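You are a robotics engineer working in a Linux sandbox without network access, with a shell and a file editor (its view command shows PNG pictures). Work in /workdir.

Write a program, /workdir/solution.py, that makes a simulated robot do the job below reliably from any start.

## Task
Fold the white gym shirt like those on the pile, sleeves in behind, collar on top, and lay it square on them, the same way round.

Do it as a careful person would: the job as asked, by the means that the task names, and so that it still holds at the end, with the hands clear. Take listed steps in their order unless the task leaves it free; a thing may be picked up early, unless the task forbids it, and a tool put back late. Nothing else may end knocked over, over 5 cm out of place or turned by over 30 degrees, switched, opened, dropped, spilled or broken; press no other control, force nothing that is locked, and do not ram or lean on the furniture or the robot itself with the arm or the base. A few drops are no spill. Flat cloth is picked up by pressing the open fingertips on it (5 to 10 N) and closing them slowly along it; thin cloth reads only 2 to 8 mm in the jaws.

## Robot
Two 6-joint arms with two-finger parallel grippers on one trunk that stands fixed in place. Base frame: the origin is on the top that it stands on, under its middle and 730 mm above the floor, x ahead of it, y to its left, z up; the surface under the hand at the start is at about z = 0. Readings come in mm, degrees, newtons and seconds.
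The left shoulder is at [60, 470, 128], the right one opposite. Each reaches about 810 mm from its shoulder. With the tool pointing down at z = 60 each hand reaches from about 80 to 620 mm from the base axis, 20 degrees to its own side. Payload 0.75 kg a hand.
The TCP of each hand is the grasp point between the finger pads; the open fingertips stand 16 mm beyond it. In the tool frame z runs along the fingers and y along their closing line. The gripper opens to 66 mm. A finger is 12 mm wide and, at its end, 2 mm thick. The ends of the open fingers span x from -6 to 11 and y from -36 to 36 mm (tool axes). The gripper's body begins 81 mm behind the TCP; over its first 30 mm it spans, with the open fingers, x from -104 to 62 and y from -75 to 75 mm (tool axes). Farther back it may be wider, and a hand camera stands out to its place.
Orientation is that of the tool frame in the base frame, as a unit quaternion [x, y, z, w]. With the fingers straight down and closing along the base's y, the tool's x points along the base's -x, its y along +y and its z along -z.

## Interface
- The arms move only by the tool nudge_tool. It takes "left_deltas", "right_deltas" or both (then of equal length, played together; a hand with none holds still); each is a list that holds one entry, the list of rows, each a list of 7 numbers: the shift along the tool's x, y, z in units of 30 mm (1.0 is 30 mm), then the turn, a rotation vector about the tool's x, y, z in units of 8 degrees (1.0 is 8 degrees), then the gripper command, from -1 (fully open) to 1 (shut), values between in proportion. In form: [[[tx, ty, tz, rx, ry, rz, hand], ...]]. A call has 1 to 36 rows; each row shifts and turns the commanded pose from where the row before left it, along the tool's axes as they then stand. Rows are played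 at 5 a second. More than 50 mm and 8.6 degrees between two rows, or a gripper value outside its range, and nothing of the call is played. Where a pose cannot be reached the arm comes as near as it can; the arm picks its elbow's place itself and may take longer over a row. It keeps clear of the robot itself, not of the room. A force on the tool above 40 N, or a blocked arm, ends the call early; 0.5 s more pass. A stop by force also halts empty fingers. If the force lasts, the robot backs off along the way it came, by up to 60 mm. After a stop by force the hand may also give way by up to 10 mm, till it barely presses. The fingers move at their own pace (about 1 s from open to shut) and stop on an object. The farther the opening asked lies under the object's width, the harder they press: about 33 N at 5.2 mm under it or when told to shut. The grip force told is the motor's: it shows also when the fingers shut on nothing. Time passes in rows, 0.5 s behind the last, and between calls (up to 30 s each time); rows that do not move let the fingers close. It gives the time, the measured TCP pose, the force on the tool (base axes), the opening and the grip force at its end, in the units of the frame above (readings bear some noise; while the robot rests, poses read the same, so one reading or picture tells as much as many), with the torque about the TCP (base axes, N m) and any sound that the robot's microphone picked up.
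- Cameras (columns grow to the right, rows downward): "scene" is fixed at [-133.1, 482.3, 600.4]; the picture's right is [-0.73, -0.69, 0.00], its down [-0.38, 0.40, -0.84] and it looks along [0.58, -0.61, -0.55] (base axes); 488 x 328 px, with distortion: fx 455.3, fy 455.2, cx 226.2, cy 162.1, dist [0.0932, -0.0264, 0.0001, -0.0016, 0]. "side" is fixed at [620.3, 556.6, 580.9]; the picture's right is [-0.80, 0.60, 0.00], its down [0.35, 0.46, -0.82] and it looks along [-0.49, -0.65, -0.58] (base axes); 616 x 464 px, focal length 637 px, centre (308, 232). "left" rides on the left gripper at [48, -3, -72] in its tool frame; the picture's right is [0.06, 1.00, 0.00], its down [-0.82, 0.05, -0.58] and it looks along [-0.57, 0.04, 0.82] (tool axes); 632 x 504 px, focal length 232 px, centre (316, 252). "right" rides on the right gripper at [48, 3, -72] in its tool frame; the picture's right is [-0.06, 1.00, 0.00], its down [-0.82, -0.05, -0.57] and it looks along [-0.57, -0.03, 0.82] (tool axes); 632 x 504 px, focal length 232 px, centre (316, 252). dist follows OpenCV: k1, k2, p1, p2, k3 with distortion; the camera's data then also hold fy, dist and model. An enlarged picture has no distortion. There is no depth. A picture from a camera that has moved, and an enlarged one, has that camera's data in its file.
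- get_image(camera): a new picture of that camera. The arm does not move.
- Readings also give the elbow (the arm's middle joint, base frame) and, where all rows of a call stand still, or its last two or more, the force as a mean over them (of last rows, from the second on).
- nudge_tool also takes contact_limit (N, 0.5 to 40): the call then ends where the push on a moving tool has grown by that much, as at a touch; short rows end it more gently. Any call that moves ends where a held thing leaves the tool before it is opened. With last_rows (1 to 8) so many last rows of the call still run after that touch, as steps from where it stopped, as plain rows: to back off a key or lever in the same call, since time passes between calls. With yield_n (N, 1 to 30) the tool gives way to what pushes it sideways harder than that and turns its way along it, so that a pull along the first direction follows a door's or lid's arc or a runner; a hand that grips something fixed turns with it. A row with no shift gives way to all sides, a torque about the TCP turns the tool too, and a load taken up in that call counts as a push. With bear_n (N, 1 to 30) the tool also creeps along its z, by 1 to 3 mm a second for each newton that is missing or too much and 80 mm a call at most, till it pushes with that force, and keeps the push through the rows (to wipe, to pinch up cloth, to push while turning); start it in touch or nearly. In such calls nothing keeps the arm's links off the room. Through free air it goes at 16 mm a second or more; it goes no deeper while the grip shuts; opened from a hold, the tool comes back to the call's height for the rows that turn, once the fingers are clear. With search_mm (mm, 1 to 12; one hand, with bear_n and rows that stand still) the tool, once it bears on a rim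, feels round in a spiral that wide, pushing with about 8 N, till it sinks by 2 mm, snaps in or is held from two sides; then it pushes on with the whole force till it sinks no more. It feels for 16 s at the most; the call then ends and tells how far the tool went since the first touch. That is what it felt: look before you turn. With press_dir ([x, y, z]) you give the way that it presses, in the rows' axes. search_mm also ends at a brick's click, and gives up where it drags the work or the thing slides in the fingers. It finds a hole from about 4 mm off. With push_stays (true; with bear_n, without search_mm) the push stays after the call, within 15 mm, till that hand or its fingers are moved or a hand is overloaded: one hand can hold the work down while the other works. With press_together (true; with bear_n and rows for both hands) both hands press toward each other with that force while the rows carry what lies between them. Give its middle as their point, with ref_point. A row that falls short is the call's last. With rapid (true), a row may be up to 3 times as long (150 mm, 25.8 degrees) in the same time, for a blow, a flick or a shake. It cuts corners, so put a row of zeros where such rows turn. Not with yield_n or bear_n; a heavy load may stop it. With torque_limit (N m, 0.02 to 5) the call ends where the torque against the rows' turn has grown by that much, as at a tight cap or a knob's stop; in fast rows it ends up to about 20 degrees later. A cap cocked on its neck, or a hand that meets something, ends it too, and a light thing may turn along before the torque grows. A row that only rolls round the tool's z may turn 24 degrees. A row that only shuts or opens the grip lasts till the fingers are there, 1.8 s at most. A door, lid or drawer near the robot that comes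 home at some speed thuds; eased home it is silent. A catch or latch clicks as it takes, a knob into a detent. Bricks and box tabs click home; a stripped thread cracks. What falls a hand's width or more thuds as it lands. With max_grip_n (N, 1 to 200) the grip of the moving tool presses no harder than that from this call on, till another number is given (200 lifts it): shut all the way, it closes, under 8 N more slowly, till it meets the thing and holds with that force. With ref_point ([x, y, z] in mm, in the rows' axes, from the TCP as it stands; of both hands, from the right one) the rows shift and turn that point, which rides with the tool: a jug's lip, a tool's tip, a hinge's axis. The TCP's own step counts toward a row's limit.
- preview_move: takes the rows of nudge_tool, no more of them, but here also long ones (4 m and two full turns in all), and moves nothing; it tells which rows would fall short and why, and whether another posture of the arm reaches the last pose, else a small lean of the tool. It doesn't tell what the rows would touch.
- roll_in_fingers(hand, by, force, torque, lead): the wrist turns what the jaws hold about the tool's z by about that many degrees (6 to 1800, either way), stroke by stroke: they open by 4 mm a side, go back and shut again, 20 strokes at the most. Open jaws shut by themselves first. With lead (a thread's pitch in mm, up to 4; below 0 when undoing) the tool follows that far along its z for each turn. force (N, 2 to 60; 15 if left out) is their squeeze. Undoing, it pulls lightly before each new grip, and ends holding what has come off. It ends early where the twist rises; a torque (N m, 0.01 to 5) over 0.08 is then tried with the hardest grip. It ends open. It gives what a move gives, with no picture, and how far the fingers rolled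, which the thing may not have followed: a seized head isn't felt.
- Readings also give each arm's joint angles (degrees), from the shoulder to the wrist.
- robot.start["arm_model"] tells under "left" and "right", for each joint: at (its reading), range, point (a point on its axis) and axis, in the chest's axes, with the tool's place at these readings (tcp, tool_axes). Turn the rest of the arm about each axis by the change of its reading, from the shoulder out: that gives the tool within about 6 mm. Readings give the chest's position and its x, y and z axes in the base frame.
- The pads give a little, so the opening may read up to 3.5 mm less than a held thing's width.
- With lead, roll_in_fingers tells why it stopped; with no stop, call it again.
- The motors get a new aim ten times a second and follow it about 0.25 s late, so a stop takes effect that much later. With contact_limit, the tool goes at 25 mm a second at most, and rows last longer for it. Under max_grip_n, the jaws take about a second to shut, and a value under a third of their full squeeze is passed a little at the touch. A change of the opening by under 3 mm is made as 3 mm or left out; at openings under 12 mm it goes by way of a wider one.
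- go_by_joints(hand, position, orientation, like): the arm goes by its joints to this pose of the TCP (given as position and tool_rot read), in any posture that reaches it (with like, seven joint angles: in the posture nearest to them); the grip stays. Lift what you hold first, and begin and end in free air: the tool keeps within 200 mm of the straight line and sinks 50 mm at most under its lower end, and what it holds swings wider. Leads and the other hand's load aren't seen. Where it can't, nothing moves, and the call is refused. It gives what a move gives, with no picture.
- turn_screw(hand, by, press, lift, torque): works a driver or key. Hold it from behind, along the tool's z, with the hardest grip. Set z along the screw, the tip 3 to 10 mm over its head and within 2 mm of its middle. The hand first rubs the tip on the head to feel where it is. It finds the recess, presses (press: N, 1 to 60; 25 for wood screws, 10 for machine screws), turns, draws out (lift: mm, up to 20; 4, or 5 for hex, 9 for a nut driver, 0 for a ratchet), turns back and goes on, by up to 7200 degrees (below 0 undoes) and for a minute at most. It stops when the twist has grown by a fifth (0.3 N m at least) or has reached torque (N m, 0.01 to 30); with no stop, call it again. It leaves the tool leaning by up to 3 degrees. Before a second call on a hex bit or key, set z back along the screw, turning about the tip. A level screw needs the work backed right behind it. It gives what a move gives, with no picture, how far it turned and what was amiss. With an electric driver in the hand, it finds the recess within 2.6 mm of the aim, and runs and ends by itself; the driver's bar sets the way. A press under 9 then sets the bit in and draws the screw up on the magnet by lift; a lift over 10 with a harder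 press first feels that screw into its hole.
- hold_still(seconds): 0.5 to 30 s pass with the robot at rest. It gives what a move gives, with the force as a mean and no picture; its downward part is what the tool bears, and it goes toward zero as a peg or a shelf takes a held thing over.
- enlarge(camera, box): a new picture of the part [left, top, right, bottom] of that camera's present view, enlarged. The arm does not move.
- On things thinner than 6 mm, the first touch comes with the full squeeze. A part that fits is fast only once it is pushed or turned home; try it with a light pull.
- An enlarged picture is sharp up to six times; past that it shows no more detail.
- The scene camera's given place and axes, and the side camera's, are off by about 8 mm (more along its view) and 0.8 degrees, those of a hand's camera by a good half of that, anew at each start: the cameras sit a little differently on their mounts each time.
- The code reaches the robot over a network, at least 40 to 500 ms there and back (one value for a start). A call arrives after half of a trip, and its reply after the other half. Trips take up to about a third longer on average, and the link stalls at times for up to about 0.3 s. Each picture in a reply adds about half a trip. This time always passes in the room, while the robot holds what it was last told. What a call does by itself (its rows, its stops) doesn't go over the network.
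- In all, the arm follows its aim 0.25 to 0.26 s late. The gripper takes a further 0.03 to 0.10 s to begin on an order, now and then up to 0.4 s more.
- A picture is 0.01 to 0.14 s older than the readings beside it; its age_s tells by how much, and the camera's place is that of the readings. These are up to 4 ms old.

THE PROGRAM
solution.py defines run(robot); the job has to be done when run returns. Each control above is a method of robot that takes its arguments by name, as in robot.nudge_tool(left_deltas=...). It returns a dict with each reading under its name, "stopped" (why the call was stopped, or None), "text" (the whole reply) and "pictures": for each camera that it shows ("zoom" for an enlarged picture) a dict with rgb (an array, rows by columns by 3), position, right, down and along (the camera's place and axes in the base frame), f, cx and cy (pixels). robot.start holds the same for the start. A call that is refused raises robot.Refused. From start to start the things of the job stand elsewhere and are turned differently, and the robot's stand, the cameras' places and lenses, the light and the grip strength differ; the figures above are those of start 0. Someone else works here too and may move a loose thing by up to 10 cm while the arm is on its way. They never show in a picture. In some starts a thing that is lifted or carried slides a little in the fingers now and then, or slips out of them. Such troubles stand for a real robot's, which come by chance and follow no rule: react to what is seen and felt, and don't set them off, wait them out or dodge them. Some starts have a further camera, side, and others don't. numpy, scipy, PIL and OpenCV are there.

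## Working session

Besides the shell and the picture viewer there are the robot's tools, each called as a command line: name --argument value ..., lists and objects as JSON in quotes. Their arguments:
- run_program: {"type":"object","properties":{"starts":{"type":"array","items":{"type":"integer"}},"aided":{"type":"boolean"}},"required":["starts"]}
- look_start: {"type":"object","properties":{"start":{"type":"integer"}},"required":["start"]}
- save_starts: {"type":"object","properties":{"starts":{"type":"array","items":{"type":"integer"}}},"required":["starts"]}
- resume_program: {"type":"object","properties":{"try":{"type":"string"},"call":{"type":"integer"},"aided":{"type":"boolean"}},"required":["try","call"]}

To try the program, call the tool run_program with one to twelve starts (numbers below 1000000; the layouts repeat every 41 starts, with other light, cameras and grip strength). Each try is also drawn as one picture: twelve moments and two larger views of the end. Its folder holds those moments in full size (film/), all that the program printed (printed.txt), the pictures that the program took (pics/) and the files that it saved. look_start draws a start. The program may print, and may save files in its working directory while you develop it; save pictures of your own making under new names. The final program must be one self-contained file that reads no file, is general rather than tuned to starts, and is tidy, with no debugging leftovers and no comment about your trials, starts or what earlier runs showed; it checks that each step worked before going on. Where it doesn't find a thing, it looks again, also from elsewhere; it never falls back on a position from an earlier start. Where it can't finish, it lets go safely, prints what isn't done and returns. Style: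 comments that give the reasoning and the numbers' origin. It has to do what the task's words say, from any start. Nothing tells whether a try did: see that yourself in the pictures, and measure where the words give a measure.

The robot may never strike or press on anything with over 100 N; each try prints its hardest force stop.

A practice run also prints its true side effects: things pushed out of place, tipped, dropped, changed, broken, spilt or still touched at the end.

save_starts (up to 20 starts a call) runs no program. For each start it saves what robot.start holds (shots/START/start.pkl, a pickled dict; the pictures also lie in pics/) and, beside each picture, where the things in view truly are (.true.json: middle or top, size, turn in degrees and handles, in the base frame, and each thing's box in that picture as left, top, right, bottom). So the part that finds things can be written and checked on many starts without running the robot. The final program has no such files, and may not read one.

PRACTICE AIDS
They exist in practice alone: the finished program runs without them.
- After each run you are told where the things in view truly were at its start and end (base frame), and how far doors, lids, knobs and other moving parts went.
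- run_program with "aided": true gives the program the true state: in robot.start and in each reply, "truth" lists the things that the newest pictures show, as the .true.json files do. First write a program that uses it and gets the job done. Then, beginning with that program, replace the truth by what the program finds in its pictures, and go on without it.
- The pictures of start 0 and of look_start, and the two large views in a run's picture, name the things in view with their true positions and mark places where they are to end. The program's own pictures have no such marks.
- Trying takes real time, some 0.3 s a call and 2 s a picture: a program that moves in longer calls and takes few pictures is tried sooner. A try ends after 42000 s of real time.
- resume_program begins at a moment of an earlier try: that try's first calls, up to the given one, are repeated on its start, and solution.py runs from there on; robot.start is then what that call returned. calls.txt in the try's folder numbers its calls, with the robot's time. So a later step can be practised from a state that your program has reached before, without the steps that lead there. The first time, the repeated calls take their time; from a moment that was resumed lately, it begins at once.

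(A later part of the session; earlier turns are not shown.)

```bash
cd /workdir && ls && wc -l p1_core.py p2_vision.py p3_plan.py p4_job.py dev.py && cat p1_core.py
```

```text
bk.py
build.py
dev.py
dl.py
e1.py
e2.py
e3.py
e4.py
geo0.py
geo1.py
geo2.py
geo3.py
geo4.py
geo5.py
geo6.py
hz.py
lib0.py
lib1.py
lib2.py
lv.py
mk.sh
mock.py
mont.py
old_carry.py
old_p3_run013.py
old_p3_run020.py
old_p4_run012.py
old_p4_run013.py
old_p4_run014.py
old_p4_run019.py
old_p4_run020.py
p1_core.py
p2_vision.py
p3_plan.py
p4_job.py
pics
pk.py
pk2.py
rb.py
rs.sh
runs
rv.py
shots
show.py
sl.py
solution.py
start0
sv.py
sv2.py
t1.py
t2.py
t3.py
t4.py
t5.py
t_.py
t_a.py
tl.py
tools_overview.py
tr.sh
v
variants.py
  282 p1_core.py
  330 p2_vision.py
  154 p3_plan.py
  426 p4_job.py
   40 dev.py
 1232 total
"""Fold the gym shirt like those on the pile and lay it on them.

Lengths are in mm and angles in degrees, in the base frame. A garment's own
frame has u from the middle of the hem toward the collar and v to the left of it.
"""
from itertools import product

import cv2
import numpy as np
from scipy import ndimage
from scipy.spatial.transform import Rotation

HANDS = ("left", "right")
UP = np.array([0.0, 0.0, 1.0])

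# Figures from the robot's description.
TIP = 16.0                      # the fingertips stand this far beyond the TCP
OPEN = 66.0                     # full opening of the jaws
ROW_MM, ROW_DEG = 30.0, 8.0     # units of a row
MAX_MM, MAX_DEG = 48.0, 8.3     # just under the 50 mm and 8.6 degrees allowed per row
MAX_ROWS = 36
# Points of the gripper's body in tool axes from the fingertips: the spans that are given for its
# first 30 mm (the jaws' rail along y, a bracket either way along x), the wrist behind it,
# and the rim of the camera, 15 mm from its lens.
BODY = np.array([(x, side * y, z) for x, y in ((-104, 35), (-45, 75), (45, 75), (62, 30))
                 for side in (-1, 0, 1) for z in (-97, -127)]
                + [(x, y, -216) for x in (-45, 45) for y in (-45, 45)]
                + [(62, y, -77) for y in (-18, 18)], float)

TRAVEL_Z = 110.0                # fingertips cross the table this high, over baskets and piles


class Trouble(Exception):
    """A step did not work and cannot be put right."""


# ---------------------------------------------------------------- geometry

def rot(axis, degrees):
    """Rotation matrix about an axis."""
    return cv2.Rodrigues(np.asarray(axis, float) * np.radians(degrees))[0]


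def rot_y(degrees):
    c, s = np.cos(np.radians(degrees)), np.sin(np.radians(degrees))
    return np.array([[c, 0, s], [0, 1, 0], [-s, 0, c]])


def rot_z(degrees):
    c, s = np.cos(np.radians(degrees)), np.sin(np.radians(degrees))
    return np.array([[c, -s, 0], [s, c, 0], [0, 0, 1]])


def turn_vector(matrix):
    """Rotation vector in degrees."""
    return Rotation.from_matrix(matrix).as_rotvec(degrees=True)


def heading(degrees):
    return np.array([np.cos(np.radians(degrees)), np.sin(np.radians(degrees))])


def bearing(vector):
    return float(np.degrees(np.arctan2(vector[1], vector[0])))


def wrap(degrees):
    return (degrees + 180.0) % 360.0 - 180.0


def at_height(xy, z):
    return np.array([xy[0], xy[1], z], float)


def tool(yaw, lean=0.0):
    """Tool axes with the hand camera looking toward yaw and the fingers leaning that way.

    The jaws close across yaw, so both fingertips stand at the same height."""
    return rot_z(yaw) @ rot_y(180.0 - lean)


def tipped(axes, toward, degrees):
    """Tool axes tipped so that fingers that pointed down point toward a bearing."""
    return rot(at_height(heading(toward - 90.0), 0), degrees) @ axes


def place(pose, points):
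    """Points (u, v) of a garment lying at pose (x, y, turn), in the base frame."""
    return np.asarray(points, float) @ rot_z(pose[2])[:2, :2].T + np.asarray(pose[:2])


def unplace(pose, points):
    """Points of the base frame in the frame of a garment."""
    return (np.asarray(points, float) - np.asarray(pose[:2])) @ rot_z(pose[2])[:2, :2]


def along_outline(polygon, step):
    """Evenly spread points on a closed polygon."""
    closed = np.vstack([polygon, polygon[:1]])
    run = np.r_[0, np.cumsum(np.linalg.norm(np.diff(closed, axis=0), axis=1))]
    s = np.arange(0, run[-1], step)
    return np.c_[np.interp(s, run, closed[:, 0]), np.interp(s, run, closed[:, 1])]


# ---------------------------------------------------------------- the arms

class Arm:
    """One arm: its kinematics, its readings and their errors.

    Angles are kept as (azimuth, upper arm from upright, elbow bend, forearm roll, wrist bend,
    tool roll). A pose is (fingertip middle, tool axes)."""

    def __init__(self, name, start):
        self.name = name
        model = start["arm_model"][name]
        points = np.array(model["point"], float)
        self.shoulder = points[1] + np.array(start["chest position"])
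        self.upper = np.linalg.norm(points[3] - points[1])
        self.fore = np.linalg.norm(points[5] - points[3])
        self.hand = np.linalg.norm(np.array(model["tcp"]) - points[5]) + TIP
        # The upper arm is cranked, so its line differs from the shoulder's reading by a fixed angle.
        line = points[3] - points[1]
        crank = np.degrees(np.arcsin(np.hypot(*line[:2]) / self.upper))
        crank = crank * np.sign(line[:2] @ (points[5] - points[1])[:2]) - model["at"][1]
        ranges = np.array(model["range"], float)[[0, 1, 3, 4, 5, 6]]
        self.ranges = ranges + np.array([0, crank, -crank, 0, 0, 0])[:, None]
        self.errors = np.zeros(12)      # six joint zeros, then shift and turn of the camera's mount
        self.read(start)
        picture = start["pictures"][name]
        tip, axes = self.reading
        self.mount = (axes.T @ (picture["position"] - tip),
                      axes.T @ np.c_[picture["right"], picture["down"], picture["along"]])
        self.opening = OPEN             # what the jaws were last told

    def read(self, reply):
        axes = Rotation.from_quat(reply[self.name + "_tool_rot"]).as_matrix()
        self.reading = (np.array(reply[self.name + "_position"]) + TIP * axes[:, 2], axes)
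        self.width = reply[self.name + "_grip_width"]

    def angles(self, tip, axes):
        wrist = tip - self.hand * axes[:, 2] - self.shoulder
        a, b = self.upper, self.fore
        d = min(np.linalg.norm(wrist), a + b - 1e-6)
        slope = np.degrees(np.arctan2(np.hypot(wrist[0], wrist[1]), wrist[2]))
        upper = slope - np.degrees(np.arccos(np.clip((a * a + d * d - b * b) / (2 * a * d), -1, 1)))
        fore = slope + np.degrees(np.arccos(np.clip((b * b + d * d - a * a) / (2 * b * d), -1, 1)))
        m = (rot_z(bearing(wrist)) @ rot_y(fore)).T @ axes
        return np.array([bearing(wrist), upper, fore - upper, bearing(m[:2, 2]),
                         np.degrees(np.arccos(np.clip(m[2, 2], -1, 1))), bearing((-m[2, 0], m[2, 1]))])

    def links(self, q):
        """Elbow, wrist and pose at these angles."""
        swing = rot_z(q[0])
        fore = swing @ rot_y(q[1] + q[2])
        axes = fore @ rot_z(q[3]) @ rot_y(q[4]) @ rot_z(q[5])
        elbow = self.shoulder + self.upper * (swing @ rot_y(q[1]))[:, 2]
        wrist = elbow + self.fore * fore[:, 2]
        return elbow, wrist, (wrist + self.hand * axes[:, 2], axes)

    def shifted(self, pose, change):
        return self.links(self.angles(*pose) + change)[2]

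    @property
    def pose(self):
        """Where the fingertips truly are."""
        return self.shifted(self.reading, self.errors[:6])

    def camera(self, pose, errors=None):
        """Place and axes of the hand's camera when the tool truly has this pose."""
        errors = self.errors if errors is None else errors
        tip, axes = pose
        return (tip + axes @ (self.mount[0] + errors[6:9]),
                axes @ cv2.Rodrigues(np.radians(errors[9:]))[0] @ self.mount[1])

    def slack(self, tip, axes):
        """How far, in degrees, the nearest joint is from trouble; below 0 the pose is avoided.

        An elbow within 20 degrees of straight and a wrist within 15 are trouble too: there small
        steps of the tool need large steps of the joints."""
        q = self.angles(tip, axes) - self.errors[:6]
        stretch = np.linalg.norm(tip - self.hand * axes[:, 2] - self.shoulder) - self.upper - self.fore
        return min((q - self.ranges[:, 0]).min() - 3, (self.ranges[:, 1] - q).min() - 3,
                   q[2] - 20 - max(stretch, 0), 150 - q[2], q[4] - 15)

    def spine(self, pose):
        """Points along the forearm and the hand, for keeping the two arms apart."""
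        elbow, wrist, _ = self.links(self.angles(*pose[:2]))
        return np.vstack([np.linspace(elbow, wrist, 5), np.linspace(wrist, pose[0] - 100 * pose[1][:, 2], 3)])


def between(a, b, share):
    """The step (fingertips, axes, opening) that lies a share of the way from a to b."""
    turn = cv2.Rodrigues(np.radians(turn_vector(a[1].T @ b[1])) * share)[0]
    return a[0] + (b[0] - a[0]) * share, a[1] @ turn, a[2] + (b[2] - a[2]) * share


def effort(a, b):
    """How many of the longest plain rows lie between two steps."""
    return max(np.linalg.norm(b[0] - a[0]) / MAX_MM, np.linalg.norm(turn_vector(a[1].T @ b[1])) / MAX_DEG, 1e-3)


def line(a, b, rows):
    """Evenly spaced steps from a (left out) to b."""
    return [between(a, b, k / rows) for k in range(1, rows + 1)]


class Rig:
    """Moves the two arms along tracks of steps (fingertips, axes, opening), in true coordinates.

    Friction stops a hand several mm short of its command. Each call counts its rows from where the
    hand is read to be, so that lag cancels in a call that goes on the way the last one ended."""

    def __init__(self, robot):
        self.robot = robot
        self.arms = {name: Arm(name, robot.start) for name in HANDS}

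    def step(self, hand):
        """The step at which a hand stands."""
        return (*self.arms[hand].pose, self.arms[hand].opening)

    def play(self, tracks, **options):
        """Plays the tracks together; returns whether they ran to their end."""
        count = max(map(len, tracks.values()))
        told = {h: [(*self.arms[h].reading, self.arms[h].opening)] for h in tracks}
        for k in range(count):
            goals = {}
            for h, track in tracks.items():
                tip, axes, opening = track[min(k, len(track) - 1)]
                goals[h] = (*self.arms[h].shifted((tip, axes), -self.arms[h].errors[:6]), opening)
            rows = int(np.ceil(max(effort(told[h][-1], goals[h]) for h in tracks) / (3 if "rapid" in options else 1)))
            for h in tracks:
                told[h] += line(told[h][-1], goals[h], rows)
        count = max(map(len, told.values())) - 1
        return all(self._call({h: steps[k:k + MAX_ROWS + 1] for h, steps in told.items()}, options)
                   for k in range(0, count, MAX_ROWS))

    def _call(self, told, options):
        deltas = {h + "_deltas": [[
            [*map(float, a[1].T @ (b[0] - TIP * b[1][:, 2] - a[0] + TIP * a[1][:, 2]) / ROW_MM),
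             *map(float, turn_vector(a[1].T @ b[1]) / ROW_DEG), float(np.clip(1 - 2 * b[2] / OPEN, -1, 1))]
            for a, b in zip(steps, steps[1:])]] for h, steps in told.items()}
        reply = self.robot.nudge_tool(**deltas, **options)
        for h, arm in self.arms.items():
            arm.read(reply)
            if h in told:
                arm.opening = told[h][-1][2]
        return not reply["stopped"] and "out of reach" not in reply["text"]

    def route(self, hand, start, goal, height):
        """Corners of a way to goal: up, across by the joints (which is always in reach), down."""
        arm = self.arms[hand]

        def raised(step):
            tip = at_height(step[0], max(step[0][2], height))
            while tip[2] > step[0][2] + 5 and arm.slack(tip, step[1]) < 0:
                tip[2] -= 5
            return tip, step[1], step[2]

        a, b = raised(start), raised(goal)
        qa, qb = arm.angles(*a[:2]), arm.angles(*b[:2])
        corners = [start, a]
        for share in np.linspace(0, 1, 13)[1:]:
            tip, axes = arm.links(qa + (qb - qa) * share)[2]
            floor = a[0][2] + (b[0][2] - a[0][2]) * share
            corners.append((at_height(tip, max(tip[2], min(floor, height))), axes, goal[2]))
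        return corners + [goal]

    def travel(self, goals, height=TRAVEL_Z, first=None):
        """Takes the hands to their goals through free air, after the tracks in first."""
        first = {h: (first or {}).get(h, [self.step(h)]) for h in goals}
        lead = max(map(len, first.values()))
        routes = {h: self.route(h, first[h][-1], goal, height) for h, goal in goals.items()}
        cost = {h: np.cumsum([0, *map(effort, r, r[1:])]) for h, r in routes.items()}
        rows = int(np.ceil(1.08 * max(c[-1] for c in cost.values()))) + 1
        tracks = {}
        for h, corners in routes.items():
            marks = np.interp(np.linspace(0, cost[h][-1], rows + 1)[1:], cost[h], np.arange(len(corners)))
            index = np.minimum(marks.astype(int), len(corners) - 2)
            tracks[h] = (first[h] + first[h][-1:] * (lead - len(first[h]))
                         + [between(corners[i], corners[i + 1], m - i) for i, m in zip(index, marks)])[lead == 1:]
        return self.play(tracks)
```

```bash
cd /workdir && cat p3_plan.py
```

```text
# ---------------------------------------------------------------- planning

MARGIN = 25.0           # cloth is kept this far from other things where there is room
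FRONT = 85.0            # and this far ahead of the post and the arms' feet
UPRIGHT_REACH = 555.0   # up to this far from its shoulder a hand works upright with the elbow well bent
ABOVE = 65.0            # from this far over a pinch the hand's camera checks the cloth


def backed(step, distance):
    """The step with the hand drawn back along its fingers."""
    return step[0] - distance * step[1][:, 2], step[1], step[2]


def beyond(value, limit, scale):
    """A cost that is 0 up to the limit and 1 a scale further on."""
    return (np.maximum(value - limit, 0) / scale) ** 2


def plan_spot(table, polygon, turn, needs):
    """The pose near this turn at which a garment lies clear of all else and handy for the arms.

    Each need (point of the garment, point of the base frame, least, most) bounds a distance."""
    origins = PLAN_POINTS[40:190:2, 120:260:2].reshape(-1, 2)
    rim = along_outline(polygon, 25.0)
    best = (np.inf, None)
    for extra in np.arange(-30, 31, 5):
        turned = (0, 0, turn + extra)
        room = table.room(origins[:, None] + place(turned, rim)).min(1)
        cost = (extra / 10) ** 2 + beyond(-room, -MARGIN, 15) + beyond(-room, -MARGIN / 2, 3)
        cost += beyond(-(origins[:, 0] + place(turned, rim)[:, 0].min()), -FRONT, 10)
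        for point, centre, least, most in needs:
            distance = np.linalg.norm(origins + place(turned, point) - centre[:2], axis=1)
            cost = cost + beyond(distance, most, 30) + beyond(-distance, -least, 20)
        best = min(best, (cost.min(), (*origins[cost.argmin()], turn + extra)))
    return np.array(best[1])


def plan_path(table, polygon, start, goal):
    """Poses from start to goal, a row apart, on a curve that takes the garment round obstacles."""
    middle = (polygon.min(0) + polygon.max(0)) / 2
    rim = along_outline(polygon, 25.0) - middle
    a, b, turn = place(start, middle), place(goal, middle), wrap(goal[2] - start[2])
    bulges = np.stack(np.meshgrid(*[np.arange(-120, 121, 20.0)] * 2), -1).reshape(-1, 2)

    def poses(shares, bulge, delay):
        return (a + (b - a) * shares[:, None] + 4 * (shares * (1 - shares))[:, None] * bulge[..., None, :],
                start[2] + turn * (shares - delay * shares * (1 - shares)))

    options = []
    for delay in (0.0, -0.8, 0.8):
        middles, turns = poses(np.linspace(0, 1, 21), bulges, delay)
        rims = np.array([place((0, 0, t), rim) for t in turns])
        cost = beyond(-table.room(middles[:, :, None] + rims).min(2), -MARGIN, 8).mean(1)
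        cost += (np.linalg.norm(bulges, axis=1) / 150) ** 2 + 0.1 * abs(delay)
        options.append((cost.min(), cost.argmin(), delay))
    _, index, delay = min(options)
    # At 4 degrees and 18 mm a row the cloth is dragged at about 0.1 m/s, too slowly to billow.
    rows = int(np.clip(max(abs(turn) / 4, (np.linalg.norm(b - a) + np.linalg.norm(bulges[index])) / 18), 4, 30))
    middles, turns = poses(np.linspace(0, 1, rows + 1), bulges[index], delay)
    return [np.array([*place((*m, t), -middle), t]) for m, t in zip(middles, turns)]


def plan_contact(arm, path, best, spots):
    """The spot, as near as may be to the best one, by which a hand can drag a garment along a path."""
    ways = np.array([place(pose, spots) for pose in path])
    distance = np.linalg.norm(ways - arm.shoulder[:2], axis=2)
    post = np.linalg.norm(np.linspace(arm.shoulder[:2], ways, 15), axis=3).min((0, 1))
    return spots[np.argmin(beyond(distance.max(0), UPRIGHT_REACH, 60) + beyond(-distance.min(0), -240, 20)
                           + beyond(-post, -150, 5) + (((spots - best) / (30, 80)) ** 2).sum(1))]


def drag_track(arm, path, spot, creep, z, opening):
    """Steps that keep the fingertips on a spot of the garment and turn with it.

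    Beyond its upright reach the hand leans outward; each degree gains it 3.4 mm."""
    points = np.array([place(pose, spot + creep * share) for pose, share in zip(path, np.linspace(0, 1, len(path)))])
    out = points - arm.shoulder[:2]
    azimuths = np.array([bearing(o) for o in out])
    turns = np.array([pose[2] for pose in path])
    lacking = np.maximum(np.linalg.norm(out, axis=1) - UPRIGHT_REACH, 0)
    yaws = turns + np.average(azimuths - turns, weights=lacking + 5)
    leans = np.minimum(lacking / 3.4 / np.maximum(np.cos(np.radians(yaws - azimuths)), 0.5), 40)
    return [(at_height(p, z), tool(yaw, lean), opening) for p, yaw, lean in zip(points, yaws, leans)]


def hand_gap(a, b):
    """The gap between the bodies of the two grippers, along the line from one to the other."""
    way = (b[0] - a[0]) / np.linalg.norm(b[0] - a[0])
    return (b[0] @ way + (BODY @ b[1].T @ way).min()) - (a[0] @ way + (BODY @ a[1].T @ way).max())


def strain(arm, table, steps):
    """A cost for coming near the joints' limits or near obstacles on these steps."""
    return (beyond(-min(arm.slack(*step[:2]) for step in steps), -6, 2)
            + beyond(-min(table.headroom(*step[:2]) for step in steps), -20, 5)
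            + beyond(-min(np.linalg.norm(arm.spine(step)[:, :2], axis=1).min() for step in steps), -150, 15))


def plan_hands(arms, table, outward, roll, track, jaws):
    """For each hand how to hold it in a fold whose pinch closes about along the bearing outward.

    A hold is (axes at the pinch, roll, added lean); track(hand, hold, shares) gives its steps. That
    one is chosen which is nearest to upright, square and fully rolled while in reach and clear."""
    turns = [(roll, 0), (roll / 2, 0), (0, 0)] if roll else [(0, 0), (0, 10), (0, 20)]
    options = {hand: [] for hand in arms}
    for hand, arm in arms.items():
        for side, skew, lean, turn in product((90, -90), (0, -15, 15, -30, 30), (0, 10, 20, 28, 35), turns):
            yaw = outward + side + skew
            hold = (tool(yaw, lean), *turn)
            steps = track(hand, hold, np.linspace(0, 1, 5))
            away = abs(wrap(yaw - bearing(steps[0][0] - arm.shoulder)))
            if away < 140:
                pinch = (steps[0][0] + at_height(heading(outward) * jaws / 2, 0), *steps[0][1:])
                steps = [backed(pinch, ABOVE), pinch, *steps, backed(steps[-1], 45)]
                cost = (skew / 20) ** 2 + (lean / 25) ** 2 + (roll - turn[0]) / 9 + (turn[1] / 12) ** 2
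                options[hand].append((cost + strain(arm, table, steps) + beyond(away, 90, 60), hold, steps))
        options[hand] = sorted(options[hand], key=lambda option: option[0])[:25]
    left, right = min(product(options["left"], options["right"]), key=lambda pair: (
        pair[0][0] + pair[1][0] + beyond(-min(map(hand_gap, pair[0][2], pair[1][2])), -30, 8)))
    return {"left": left[1], "right": right[1]}


def fold_track(grip, landing, hold, outward, rise, shares, apart, sweep):
    """Steps that turn a pinched edge over like a page, from grip to landing.

    The arc is a half circle scaled by rise, slackened on the way up, where a taut flap would
    drag the rest along. The fingers roll to point back at the fold, so the pinched bit lies flat."""
    axes, roll, lean = hold
    steps = []
    for share in shares:
        angle = np.pi * share
        radius = 1 - P['slack'] * max(np.sin(2 * angle), 0) - P['slack2'] * max(-np.sin(2 * angle), 0)
        tip = grip + (landing - grip) * (1 - radius * np.cos(angle)) / 2 + at_height(apart, 0) * min(3 * share, 1)
        tip += at_height(sweep, 0) * np.interp(share, (0.1, 0.55, 0.7, 0.97), (0, 1, 1, 0))
        tip[2] += rise * np.linalg.norm(landing - grip) / 2 * radius * np.sin(angle)
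        steps.append((tip, tipped(axes @ rot_y(-lean * min(1.5 * share, 1)), outward, roll * share), 0.0))
    return steps


def view_step(arm, centre, swing=0.0, yaw=None, height=250.0):
    """Where a hand looks at a point of the table from its own side, over its fingers.

    The camera sees freely from 12 degrees behind the fingers' line to 34 ahead of it."""
    out = np.asarray(centre[:2]) - arm.shoulder[:2]
    yaw = (bearing(out) if yaw is None else yaw) + swing
    back = np.clip(np.linalg.norm(out) - 230, 60, 190)
    while True:
        tip = at_height(centre - back * heading(yaw), height)
        lean = np.clip(np.degrees(np.arctan2(back + 60, height + 80)) - 20, 0, 35)
        if arm.slack(tip, tool(yaw, lean)) > 3 or back > 400:
            return tip, tool(yaw, lean), OPEN
        back += 15
```

```bash
cd /workdir && cat p4_job.py
```

```text
# ---------------------------------------------------------------- the job

P = dict(out=8, jaws=42, force=7.0, roll=35, rise=0.9, slack=0.08, slack2=0.05, low=14, allow=0, sallow=20, tipout=3, tipu=11, hemu=18,
         sliden=5.0, stretch=14, cbite=28, cjaws=40, cin=16, crise=1.0, clow=24, cpull=26, fast=3, spread=22, sweep=0,
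         pin=30, pout=12, tilt=0, lift=105, high=False, skim=68, proll=30, gap=30, endu=16, creep=0.04, creepa=3.0, dragn=4.0, dragjaws=58, touch=6, pushz=15)

# Fingertips, yaw and lean for the first pictures: they cover the table from several sides, and
# move every joint enough to tell its error.
SURVEY = [{"left": ((230, 260, 330), -30, 12), "right": ((250, -320, 330), 0, 0)},
          {"left": ((380, 330, 280), -90, 10), "right": ((330, -230, 320), -80, 0)},
          {"left": ((320, 300, 320), 50, 5), "right": ((300, -350, 300), 60, 8)},
          {"left": ((400, 330, 250), -20, 10), "right": ((230, -130, 330), 30, 15)},
          {"left": ((190, 350, 220), -60, 0), "right": ((380, -60, 200), 90, 12)},
          {"left": ((330, 170, 170), -10, 5), "right": ((260, -140, 190), 30, 10)}]

HOVER = 10.0            # pressing begins this far over the cloth, which covers the arm's errors
PRESS_ROWS = 5          # at 16 mm/s the hand closes that gap within these rows
DRAG_N = 3.0


class Job:
    def __init__(self, robot):
        self.robot, self.rig = robot, Rig(robot)
        self.arms = self.rig.arms
        self.sides, self.end, self.package = [None, None], (0.0, 0.0), None
        self.radius = CLOTH_Z       # of the shirt's edges: half its thickness

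    # ------------------------------------------------------------ looking

    def snap(self, hands):
        return [View(self.robot.get_image(camera=h)["pictures"][h], self.arms[h]) for h in hands]

    def survey(self):
        views = []
        for stop in SURVEY:
            self.rig.travel({h: (np.array(tip, float), tool(yaw, lean), OPEN) for h, (tip, yaw, lean) in stop.items()})
            views += self.snap(HANDS)
        found = survey_shirt(views)
        if found is None:
            raise Trouble("no open shirt is seen")
        self.pose, self.half = found
        self.table = Table(views, [arm.shoulder for arm in self.arms.values()])
        shirt = ndimage.binary_dilation(plan_mask(place(self.pose, self.outline())), iterations=2)
        found = find_pile(views, self.half, self.arms["right"].shoulder[:2], 600, without=shirt | ~self.table.top)
        if found is None:
            raise Trouble("no pile is seen")
        self.pile, self.size = found
        self.set_pile(self.pile)
        print('survey', self.pose, self.pile, self.size, 'far', PLAN_POINTS[:, 100][self.table.top[:, 100]][:, 0].max())

    def outline(self):
        if self.package is not None:
            return pile_outline(self.half, *self.package)
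        return folded_outline(self.half, self.sides, self.end)

    def centre(self):
        """The middle of the shirt as it is folded now, in its own frame."""
        outline = self.outline()
        return (outline.min(0) + outline.max(0)) / 2

    def middle(self):
        return place(self.pose, self.centre())

    def measure(self, views, loose):
        """Fits the shirt's pose and folds to the views; the folds named in loose may be well off."""
        if self.package is not None:
            values, borne = fit_outline(views, lambda p: place(p, pile_outline(self.half, *p[3:])), np.r_[self.pose, self.package],
                                        np.r_[30.0, 30, 10, [20 if loose else 3] * 2], self.radius, (25, 16, 10, 8, 7), self.radius)
            print('measure', self.pose, self.package, '->', values, 'borne %.2f' % borne)
            if borne > 0.5:
                self.pose, self.package = values[:3], values[3:]
            return borne > 0.5
        folded = [k for k in (0, 1) if self.sides[k] is not None]

        def unpack(values):
            return [values[5 + 2 * k:][:2] if k in folded else None for k in (0, 1)], values[3:5]

        guess = np.concatenate([self.pose, self.end] + [(0, 0) if s is None else s for s in self.sides])
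        spread = np.repeat([30.0, 10.0] + [20.0 if name in loose else 3.0 for name in ("end", 0, 1)], [2, 1, 2, 2, 2])
        values, borne = fit_outline(views, lambda p: place(p, folded_outline(self.half, *unpack(p))), guess, spread,
                                    self.radius, (25, 16, 10, 6, 5), self.radius)
        print('measure', guess, '->', values, 'borne %.2f' % borne)
        if borne < 0.5:
            return False
        self.pose = values[:3]
        self.sides, self.end = unpack(values)
        return True

    def look(self, first=None, loose=(), hands=HANDS, yaw=None):
        """Finds the shirt anew: where it should be, else round about, else from other sides."""
        views = []
        for swing in (0, 25, -25):
            self.rig.travel({h: view_step(self.arms[h], self.middle(), swing * (1 if h == "right" else -1), yaw)
                             for h in hands}, first=first)
            first = None
            views += self.snap(hands)
            if self.measure(views, loose):
                return
            expected = self.pose
            self.pose, _ = search(views, self.outline(), self.radius, self.pose[2] + np.arange(-40, 41, 5),
                                  self.middle(), 160, self.table.height > 0)
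            if self.measure(views, loose):
                return
            self.pose = expected
        raise Trouble("the shirt does not lie as it should")

    def offset(self, hand, point):
        """How far a point of the shirt lies from where it is taken to be, seen from just above it."""
        pose, borne = fit_outline(self.snap([hand]), lambda p: place(p, self.outline()), self.pose,
                                  np.array([10.0, 10, 1]), self.radius, (12, 8, 5, 4), self.radius, place(self.pose, point))
        shift = place(pose, point) - place(self.pose, point)
        print('   hover', hand, shift, '%.2f' % borne)
        return shift if borne > 0.5 else np.zeros(2)

    # ------------------------------------------------------------ handling

    def press(self, steps, force):
        """Sets the fingertips down on the steps, from a little above, till they bear with this force."""
        self.rig.play({h: line(self.rig.step(h), backed(step, HOVER), 3) for h, step in steps.items()})
        for _ in range(4):
            self.rig.play({h: [self.rig.step(h)] * PRESS_ROWS for h in steps}, bear_n=force)
            if all(self.arms[h].pose[0][2] < step[0][2] + 5 for h, step in steps.items()):
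                return

    def drag(self, path, contacts, opening, force, yaw=None):
        """Slides the shirt along a path under fingertips that press on it, then looks at it."""
        middle = np.mean(list(contacts.values()), axis=0)
        tracks = {h: drag_track(self.arms[h], path, spot, P['stretch'] / 2 * (spot - middle) / (np.linalg.norm(spot - middle) + 1e-6),
                                self.radius, opening) for h, spot in contacts.items()}
        self.rig.travel({h: backed(track[0], 45) for h, track in tracks.items()})
        self.press({h: track[0] for h, track in tracks.items()}, force)
        self.rig.play({h: [(at_height(tip, self.arms[h].pose[0][2]), axes, opening) for tip, axes, _ in track[1:]]
                       for h, track in tracks.items()}, bear_n=force)
        self.pose = path[-1]
        self.look({h: line(self.rig.step(h), backed(self.rig.step(h), 70), 2) for h in contacts}, hands=list(contacts), yaw=yaw)

    def slide(self, turn, needs, best, aside):
        """Takes the shirt, flat on the table, to where the next fold is in reach."""
        outline = self.outline()
        goal = plan_spot(self.table, outline, turn, needs)
        path = plan_path(self.table, outline, self.pose, goal)
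        spots = np.stack(np.meshgrid(np.arange(35, 450, 10.0), np.arange(-aside, aside + 1, 10.0)), -1).reshape(-1, 2)
        spots = spots[[cv2.pointPolygonTest(outline.astype(np.float32), tuple(spot), True) > 28 for spot in spots]]
        contacts = {h: plan_contact(self.arms[h], path, best[h], spots) for h in HANDS}
        print('slide', self.pose, '->', goal, contacts, len(path))
        self.drag(path, contacts, 20.0, P['sliden'])

    def pinch(self, grips, axes, outward, jaws, sideways=True):
        """Pinches up the cloth just outside the grips (points of the shirt); tells whether all hold.

        The inner finger stands still at the grip while the outer one sweeps the edge up to it,
        for a finger that moved on the cloth would pull the whole shirt along."""
        across = {h: axes[h][:, 1] * np.sign(axes[h][:2, 1] @ heading(outward)) for h in grips}
        hands = list(grips)
        for attempt in range(3):
            deeper = 8.0 * attempt
            steps = {h: (at_height(place(self.pose, grips[h]), self.radius) + across[h] * (jaws - deeper) / 2,
                         axes[h], jaws + deeper) for h in hands}
            for h in hands:
                steps[h][0][2] = max(steps[h][0][2], abs(across[h][2]) * jaws / 2)
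            self.rig.travel({h: backed(steps[h], ABOVE) for h in hands}, height=80 if attempt == 0 else 30)
            for h in hands:
                shift = self.offset(h, grips[h])
                steps[h][0][:2] += shift if sideways else heading(outward) * (shift @ heading(outward))
            self.press(steps, P['force'])
            tracks = {}
            for h in hands:
                tip, now, opening = self.rig.step(h)
                shut = (tip - across[h] * opening / 2 * (1, 1, -1), now, 0.0)
                tracks[h] = line(self.rig.step(h), shut, 4) + [shut] * 2
            self.rig.play(tracks, bear_n=P['force'])
            print('PINCH', attempt, jaws, {h: self.arms[h].width for h in hands})
            hands = [h for h in hands if self.arms[h].width < 1.5]
            if not hands:
                return True
            self.rig.play({h: line(self.rig.step(h), backed(self.rig.step(h), 50), 2) for h in hands})
        return False

    def release(self, hands, opening=26.0):
        """Tracks that open the jaws and draw the fingers out from the cloth."""
        tracks = {}
        for hand in hands:
            opened = (*self.rig.step(hand)[:2], opening)
            tracks[hand] = [opened] + line(opened, backed(opened, 55), 3)
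        return tracks

    def fold(self, grips, landings, way, rise, roll, low, jaws, shares, spread=0.0, sweep=0.0, **options):
        """Turns an edge over with both hands. way is the bearing, on the shirt, from the fold to that edge."""
        outward = self.pose[2] + way
        apart = place((0, 0, self.pose[2]), grips["left"] - grips["right"])
        apart /= np.linalg.norm(apart)

        def track(hand, hold, shares):
            return fold_track(at_height(place(self.pose, grips[hand]), CLOTH_Z), at_height(place(self.pose, landings[hand]), low),
                              hold, outward, rise, shares, apart * spread / (2 if hand == "left" else -2), apart * sweep)

        ways = plan_hands(self.arms, self.table, outward, roll, track, jaws)
        tracks = {h: track(h, ways[h], shares) for h in HANDS}
        axes = {h: ways[h][0] for h in HANDS}
        for h, t in tracks.items():
            print('fold', h, t[0][0], t[-1][0], 'yaw %.0f lean %.0f roll %.0f +%.0f' % (wrap(bearing(-axes[h][:2, 0]) - outward), np.degrees(np.arccos(-axes[h][2, 2])), *ways[h][1:]),
                  'slack %.0f head %.0f' % (min(self.arms[h].slack(*s[:2]) for s in t), min(self.table.headroom(*s[:2]) for s in t)),
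                  'gap %.0f' % min(map(hand_gap, *tracks.values())))
        if not self.pinch(grips, axes, outward, jaws):
            raise Trouble("the cloth cannot be pinched")
        self.rig.play({h: steps[1:-2] for h, steps in tracks.items()}, **options)
        self.rig.play({h: steps[-2:] for h, steps in tracks.items()})
        return self.release(HANDS)

    def dev(self, cameras):
        for camera in cameras:
            if camera in self.robot.start['pictures']:
                self.robot.get_image(camera=camera)

    # ------------------------------------------------------------ the steps

    def side_grips(self, k):
        sign = (1, -1)[k]
        return {"left": (self.half[CUFF_HIGH] - (P['tipu'], P['jaws'] - P['tipout'])) * (1, sign),
                "right": (self.half[HEM] + (P['hemu'], P['out'] - P['jaws'])) * (1, sign)}

    def fold_sides(self):
        width = self.size[1] + 4
        needs = [(self.side_grips(k)[h], self.arms[h].shoulder, 240, 550) for k in (0, 1) for h in HANDS]
        top = self.half[NAPE, 0]
        self.slide(90, needs, {"left": (top - 60, 135), "right": (35, -10)}, 200)
        for k in (1, 0):
            sign, other = (1, -1)[k], self.sides[1 - k]
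            aim = np.full(2, width / 2) if other is None else width / 2 + (width / 2 - other) / 2
            grips = self.side_grips(k)
            landings = {h: (g[0], sign * (2 * np.interp(g[0], (0, top), aim) + P['sallow' if h == 'left' else 'allow']) - g[1]) for h, g in grips.items()}
            first = self.fold(grips, landings, sign * 90, P['rise'], P['roll'], P['low'], P['jaws'], np.linspace(0, 1, 13))
            self.sides[k] = aim
            self.radius += 2.5
            self.look(first, [k])

    def shoulder_grips(self, bite):
        grips = {}
        for hand, k, sign in (("right", 0, 1), ("left", 1, -1)):
            v = self.sides[k][1] - P['cin']
            edge = np.interp(v, self.half[[NECK, SHOULDER], 1], self.half[[NECK, SHOULDER], 0])
            grips[hand] = np.array([edge - bite, sign * v])
        return grips

    def fold_collar(self):
        top = self.half[COLLAR_TIP, 0]
        needs = []
        for h, g in self.shoulder_grips(P['cbite']).items():
            shoulder = self.arms[h].shoulder
            needs += [((20, g[1]), shoulder, 240, 610), (g, shoulder, 240, 490), ((top, g[1]), np.zeros(2), 160, 999)]
        self.slide(180, needs, {"left": (top - 45, 0), "right": (60, 0)}, 0)
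        hem = np.mean(self.end)
        grips, jaws = self.shoulder_grips(P['cbite']), P['cjaws']
        landings = {h: (hem + top - g[0] - P['cpull'], g[1]) for h, g in grips.items()}
        shares = np.r_[np.linspace(0, 0.45, 7), np.linspace(0.45, 0.88, P['fast'] + 1)[1:], 0.94, 1]
        first = self.fold(grips, landings, 0, P['crise'], 0, P['clow'], jaws, shares, P['spread'], P['sweep'], **({'rapid': True} if P['fast'] < 6 else {}))
        tip = landings["left"][0] - (top - grips["left"][0])
        self.pose = np.array([*place(self.pose, (tip + self.size[0] / 2, (grips["left"][1] + grips["right"][1]) / 2)), wrap(self.pose[2] + 180)])
        self.package, self.radius = self.size + (5, 10), 12.0
        self.look(first, True)

    def iron(self):
        tracks = {h: [(at_height(place(self.pose, (45, sign * v)), self.radius), tool(self.pose[2] - sign * 90, 32), 45.0) for v in (52, 60, 68, 76, 84)]
                  for h, sign in (("left", 1), ("right", -1))}
        self.rig.travel({h: backed(t[0], 45) for h, t in tracks.items()}, height=50)
        self.press({h: t[0] for h, t in tracks.items()}, 3.0)
        self.rig.play({h: [(s[0] + self.arms[h].pose[0] - t[0][0], *s[1:]) for s in t[1:]] for h, t in tracks.items()}, bear_n=3.0)
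        self.look({h: line(self.rig.step(h), backed(self.rig.step(h), 70), 2) for h in HANDS}, True)

    def over_pile(self):
        """From here the right hand's camera looks straight down on the pile."""
        arm = self.arms["right"]
        steps = [(at_height(self.pile[:2] + 10 * heading(yaw), 290), tool(yaw, -5), OPEN) for yaw in self.pile[2] + np.array([90, -90])]
        return min(steps, key=lambda step: strain(arm, self.table, [step]))

    def look_at_pile(self):
        """Finds the pile anew, for it may have been moved meanwhile."""
        shirt = ndimage.binary_dilation(plan_mask(place(self.pose, self.outline())), iterations=2)
        views = []
        for step in [self.over_pile()] + [view_step(self.arms["right"], self.pile[:2], swing) for swing in (25, -25)]:
            self.rig.travel({"right": step})
            views += self.snap(["right"])
            found = find_pile(views, self.half, self.pile[:2], 160, self.size, shirt)
            if found is not None:
                pose = found[0]
                # One picture tells the collar's end less surely than the survey did.
                pose[2] = self.pile[2] + wrap(2 * (pose[2] - self.pile[2])) / 2
                print('pile', self.pile, '->', pose)
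                self.set_pile(pose)
                return
        raise Trouble("the pile is no longer seen")

    def set_pile(self, pose):
        self.pile = pose
        self.table.set_pile(place(pose, pile_outline(self.half, *self.size)))

    def beyond_pile(self):
        """The pose, in line with the pile, from which the folded shirt is drawn onto it."""
        return np.array([*place(self.pile, ((self.size[0] + self.package[0]) / 2 + P['gap'], 0)), self.pile[2]])

    def shove(self, start, end):
        """Pushes the pile along its length with the open fingers; start and end give the u of the edge they meet."""
        arm, way = self.arms["right"], np.sign(end - start)

        def at(u, z, axes):
            return at_height(place(self.pile, (u - way * P['touch'], 0)), z), axes, OPEN

        toward = self.pile[2] + 90 - 90 * way
        holds = [(lean, axes) for lean in (20, 10, 0, -10) for axes in (tool(toward, lean), tool(toward + 180, -lean))]
        behind = start - 30 * way
        lean, axes = min(holds, key=lambda hold: (20 - hold[0]) / 10 + strain(arm, self.table, [
            at(end, P['pushz'], hold[1]), at(behind, P['pushz'], hold[1]), at(behind, 100, hold[1])]))
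        print('shove', start, end, lean, bearing(-axes[:2, 0]) - toward, strain(arm, self.table, [at(end, P['pushz'], axes), at(behind, P['pushz'], axes), at(behind, 100, axes)]))
        self.rig.travel({"right": at(behind, P['pushz'] + 16, axes)}, height=130)
        for u, z in ((start - 12 * way, P['pushz'] + 8), ((start + end) / 2, P['pushz']), (end, P['pushz'])):
            self.rig.play({"right": line(self.rig.step("right"), at(u, z, axes), 2)})
        self.rig.play({"right": line(self.rig.step("right"), at(end - 22 * way, 45, axes), 2)})

    def make_room(self):
        """Draws the pile nearer if the shirt would not fit between it and the wall; returns by how much."""
        lack = (place(self.beyond_pile(), self.outline())[:, 0].max() + 20 - self.table.far) / heading(self.pile[2])[0]
        print('lack', lack)
        if lack < 8:
            return 0.0
        before = self.pile
        self.shove(self.size[0] / 2 + 10, self.size[0] / 2 - lack)
        self.look_at_pile()
        return -unplace(before, self.pile[:2])[0]

    def line_up(self):
        """Slides the folded shirt to the far end of the pile."""
        for attempt in range(3):
            goal = self.beyond_pile()
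            off, skew = goal[:2] - self.pose[:2], wrap(goal[2] - self.pose[2])
            print('beside', unplace((0, 0, goal[2]), -off), -skew)
            along, aside = unplace((0, 0, goal[2]), off)
            if attempt == 2 or (-25 < along < 10 and abs(aside) < 12 and abs(skew) < 5):
                return
            # The fingertips creep on the cloth, so they go a little further than the shirt is to.
            goal += (*off * P['creep'], np.clip(skew, -P['creepa'], P['creepa']))
            path = plan_path(self.table, self.outline(), self.pose, goal)
            spot = plan_contact(self.arms["right"], path, (-10, 0), np.c_[np.arange(-60, 0, 10.0), np.zeros(6)])
            print('spot', spot)
            self.drag(path, {"right": spot}, P['dragjaws'], P['dragn'], self.pile[2])

    def hold(self, turn, tilt):
        """Tool axes whose jaws close along the shirt's length, the fingers tilted toward the collar."""
        return tipped(tool(turn + 90), turn, tilt)

    def given_way(self):
        """How far the white that the right hand sees reaches past the near end of the pile's place."""
        view, = self.snap(["right"])
        frame = (*self.pile[:2], self.pile[2] + 180)
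        points = unplace(frame, view.edge_points(PILE_RIM)[0])
        out = unplace(frame, view.edge_points(PILE_RIM, rays=view.rays + view.outward)[0]) - points
        past = points[:, 0] - self.size[0] / 2
        facing = (out[:, 0] > abs(out[:, 1])) & (past > -15) & (past < 70) & (abs(points[:, 1]) < 80)
        print('given', facing.sum(), np.percentile(past[facing], (20, 50, 80)) if facing.any() else '')
        return float(np.median(past[facing])) if facing.sum() > 10 else None

    def draw_on(self):
        arm = self.arms["right"]
        grip = np.array([P['pin'] - self.package[0] / 2, 0])
        if not self.pinch({"right": grip}, {"right": self.hold(self.pose[2], P['tilt'])}, self.pose[2] + 180,
                          (P['pin'] + P['pout']) / np.cos(np.radians(P['tilt'])), False):
            raise Trouble("the folded shirt cannot be taken by its edge")
        self.dev(['right'])

        def over(u, z, tilt):
            return at_height(place(self.pile, (u, 0)), z), self.hold(self.pile[2], tilt), 0.0

        def pull(*corners):
            track = [self.rig.step("right")]
            for corner in corners:
                track += line(track[-1], corner, int(np.linalg.norm(corner[0] - track[-1][0]) / 28) + 1)
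            self.rig.play({"right": track[1:]})

        rim, end = self.size[0] / 2, P['endu'] - self.package[0] / 2
        tilt = min((P['proll'], 15, 0), key=lambda t: strain(arm, self.table, [over(end - 30, P['skim'], t), backed(over(end - 30, P['skim'], t), 55)]) + (1 - t / 45))
        start = unplace(self.pile, arm.pose[0][:2])[0]
        pull(over(start - 8, 70, P['tilt']))
        high = P['lift'] if P['high'] else P['skim'] + 4
        pull(over(start - 25, P['lift'], 15), over(rim - 45, P['lift'], 25), over(rim - 95, high, 25), over(end + 35, high - 4, tilt))
        shift = 0.0
        for short, z in ((12, (high + P['skim']) / 2 - 2), (0, P['skim'] - 8)):
            shift = max(self.given_way() or shift, 0)
            self.report('pull')
            pull(over(end - shift + short, z, tilt))
        self.report('down')
        self.rig.play(self.release(["right"], 30.0))
        return shift

    def report(self, tag):
        for t in getattr(self.robot, 'truth', None) or []:
            if 'neck' in t:
                print('R', tag, 'shirt c', unplace(self.pile, t['centre'][:2]).round(), t['centre'][2], 'corners', [[*unplace(self.pile, c[:2]).round().astype(int).tolist(), int(c[2])] for c in t['corners']], 'top', t['top_z'], 'neck', unplace(self.pile, t['neck'][:2]).round(), t['neck'][2])
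            elif 'folded' in t['name']:
                print('R', tag, 'pile', t['centre'][2], unplace(self.pile, t['centre'][:2]).round(), 'turn %.1f' % wrap(t['yaw'] + 90 - self.pile[2]))

    def lay(self):
        self.rig.travel({"left": (np.array([300., 330, 220]), tool(-80, 30), OPEN), "right": self.over_pile()})
        self.look_at_pile()
        drawn = self.make_room()
        self.line_up()
        self.report('beside')
        shift = self.draw_on()
        if shift + drawn > 10:
            self.shove(-self.size[0] / 2 - shift, drawn - self.size[0] / 2)
            self.set_pile(np.array([*place(self.pile, (drawn, 0)), self.pile[2]]))
        self.rig.travel({"left": (np.array([*(self.pile[:2] + (60, 440)), 170]), tool(-100, 50), OPEN), "right": self.over_pile()}, height=140)
        self.dev(['left', 'right']); self.report('end')


def run(robot):
    job = Job(robot)
    robot.job = job
    try:
        job.survey()
        job.fold_sides()
        job.fold_collar()
        job.iron()
        job.lay()
    except Trouble as trouble:
        print("Not done:", trouble)
```

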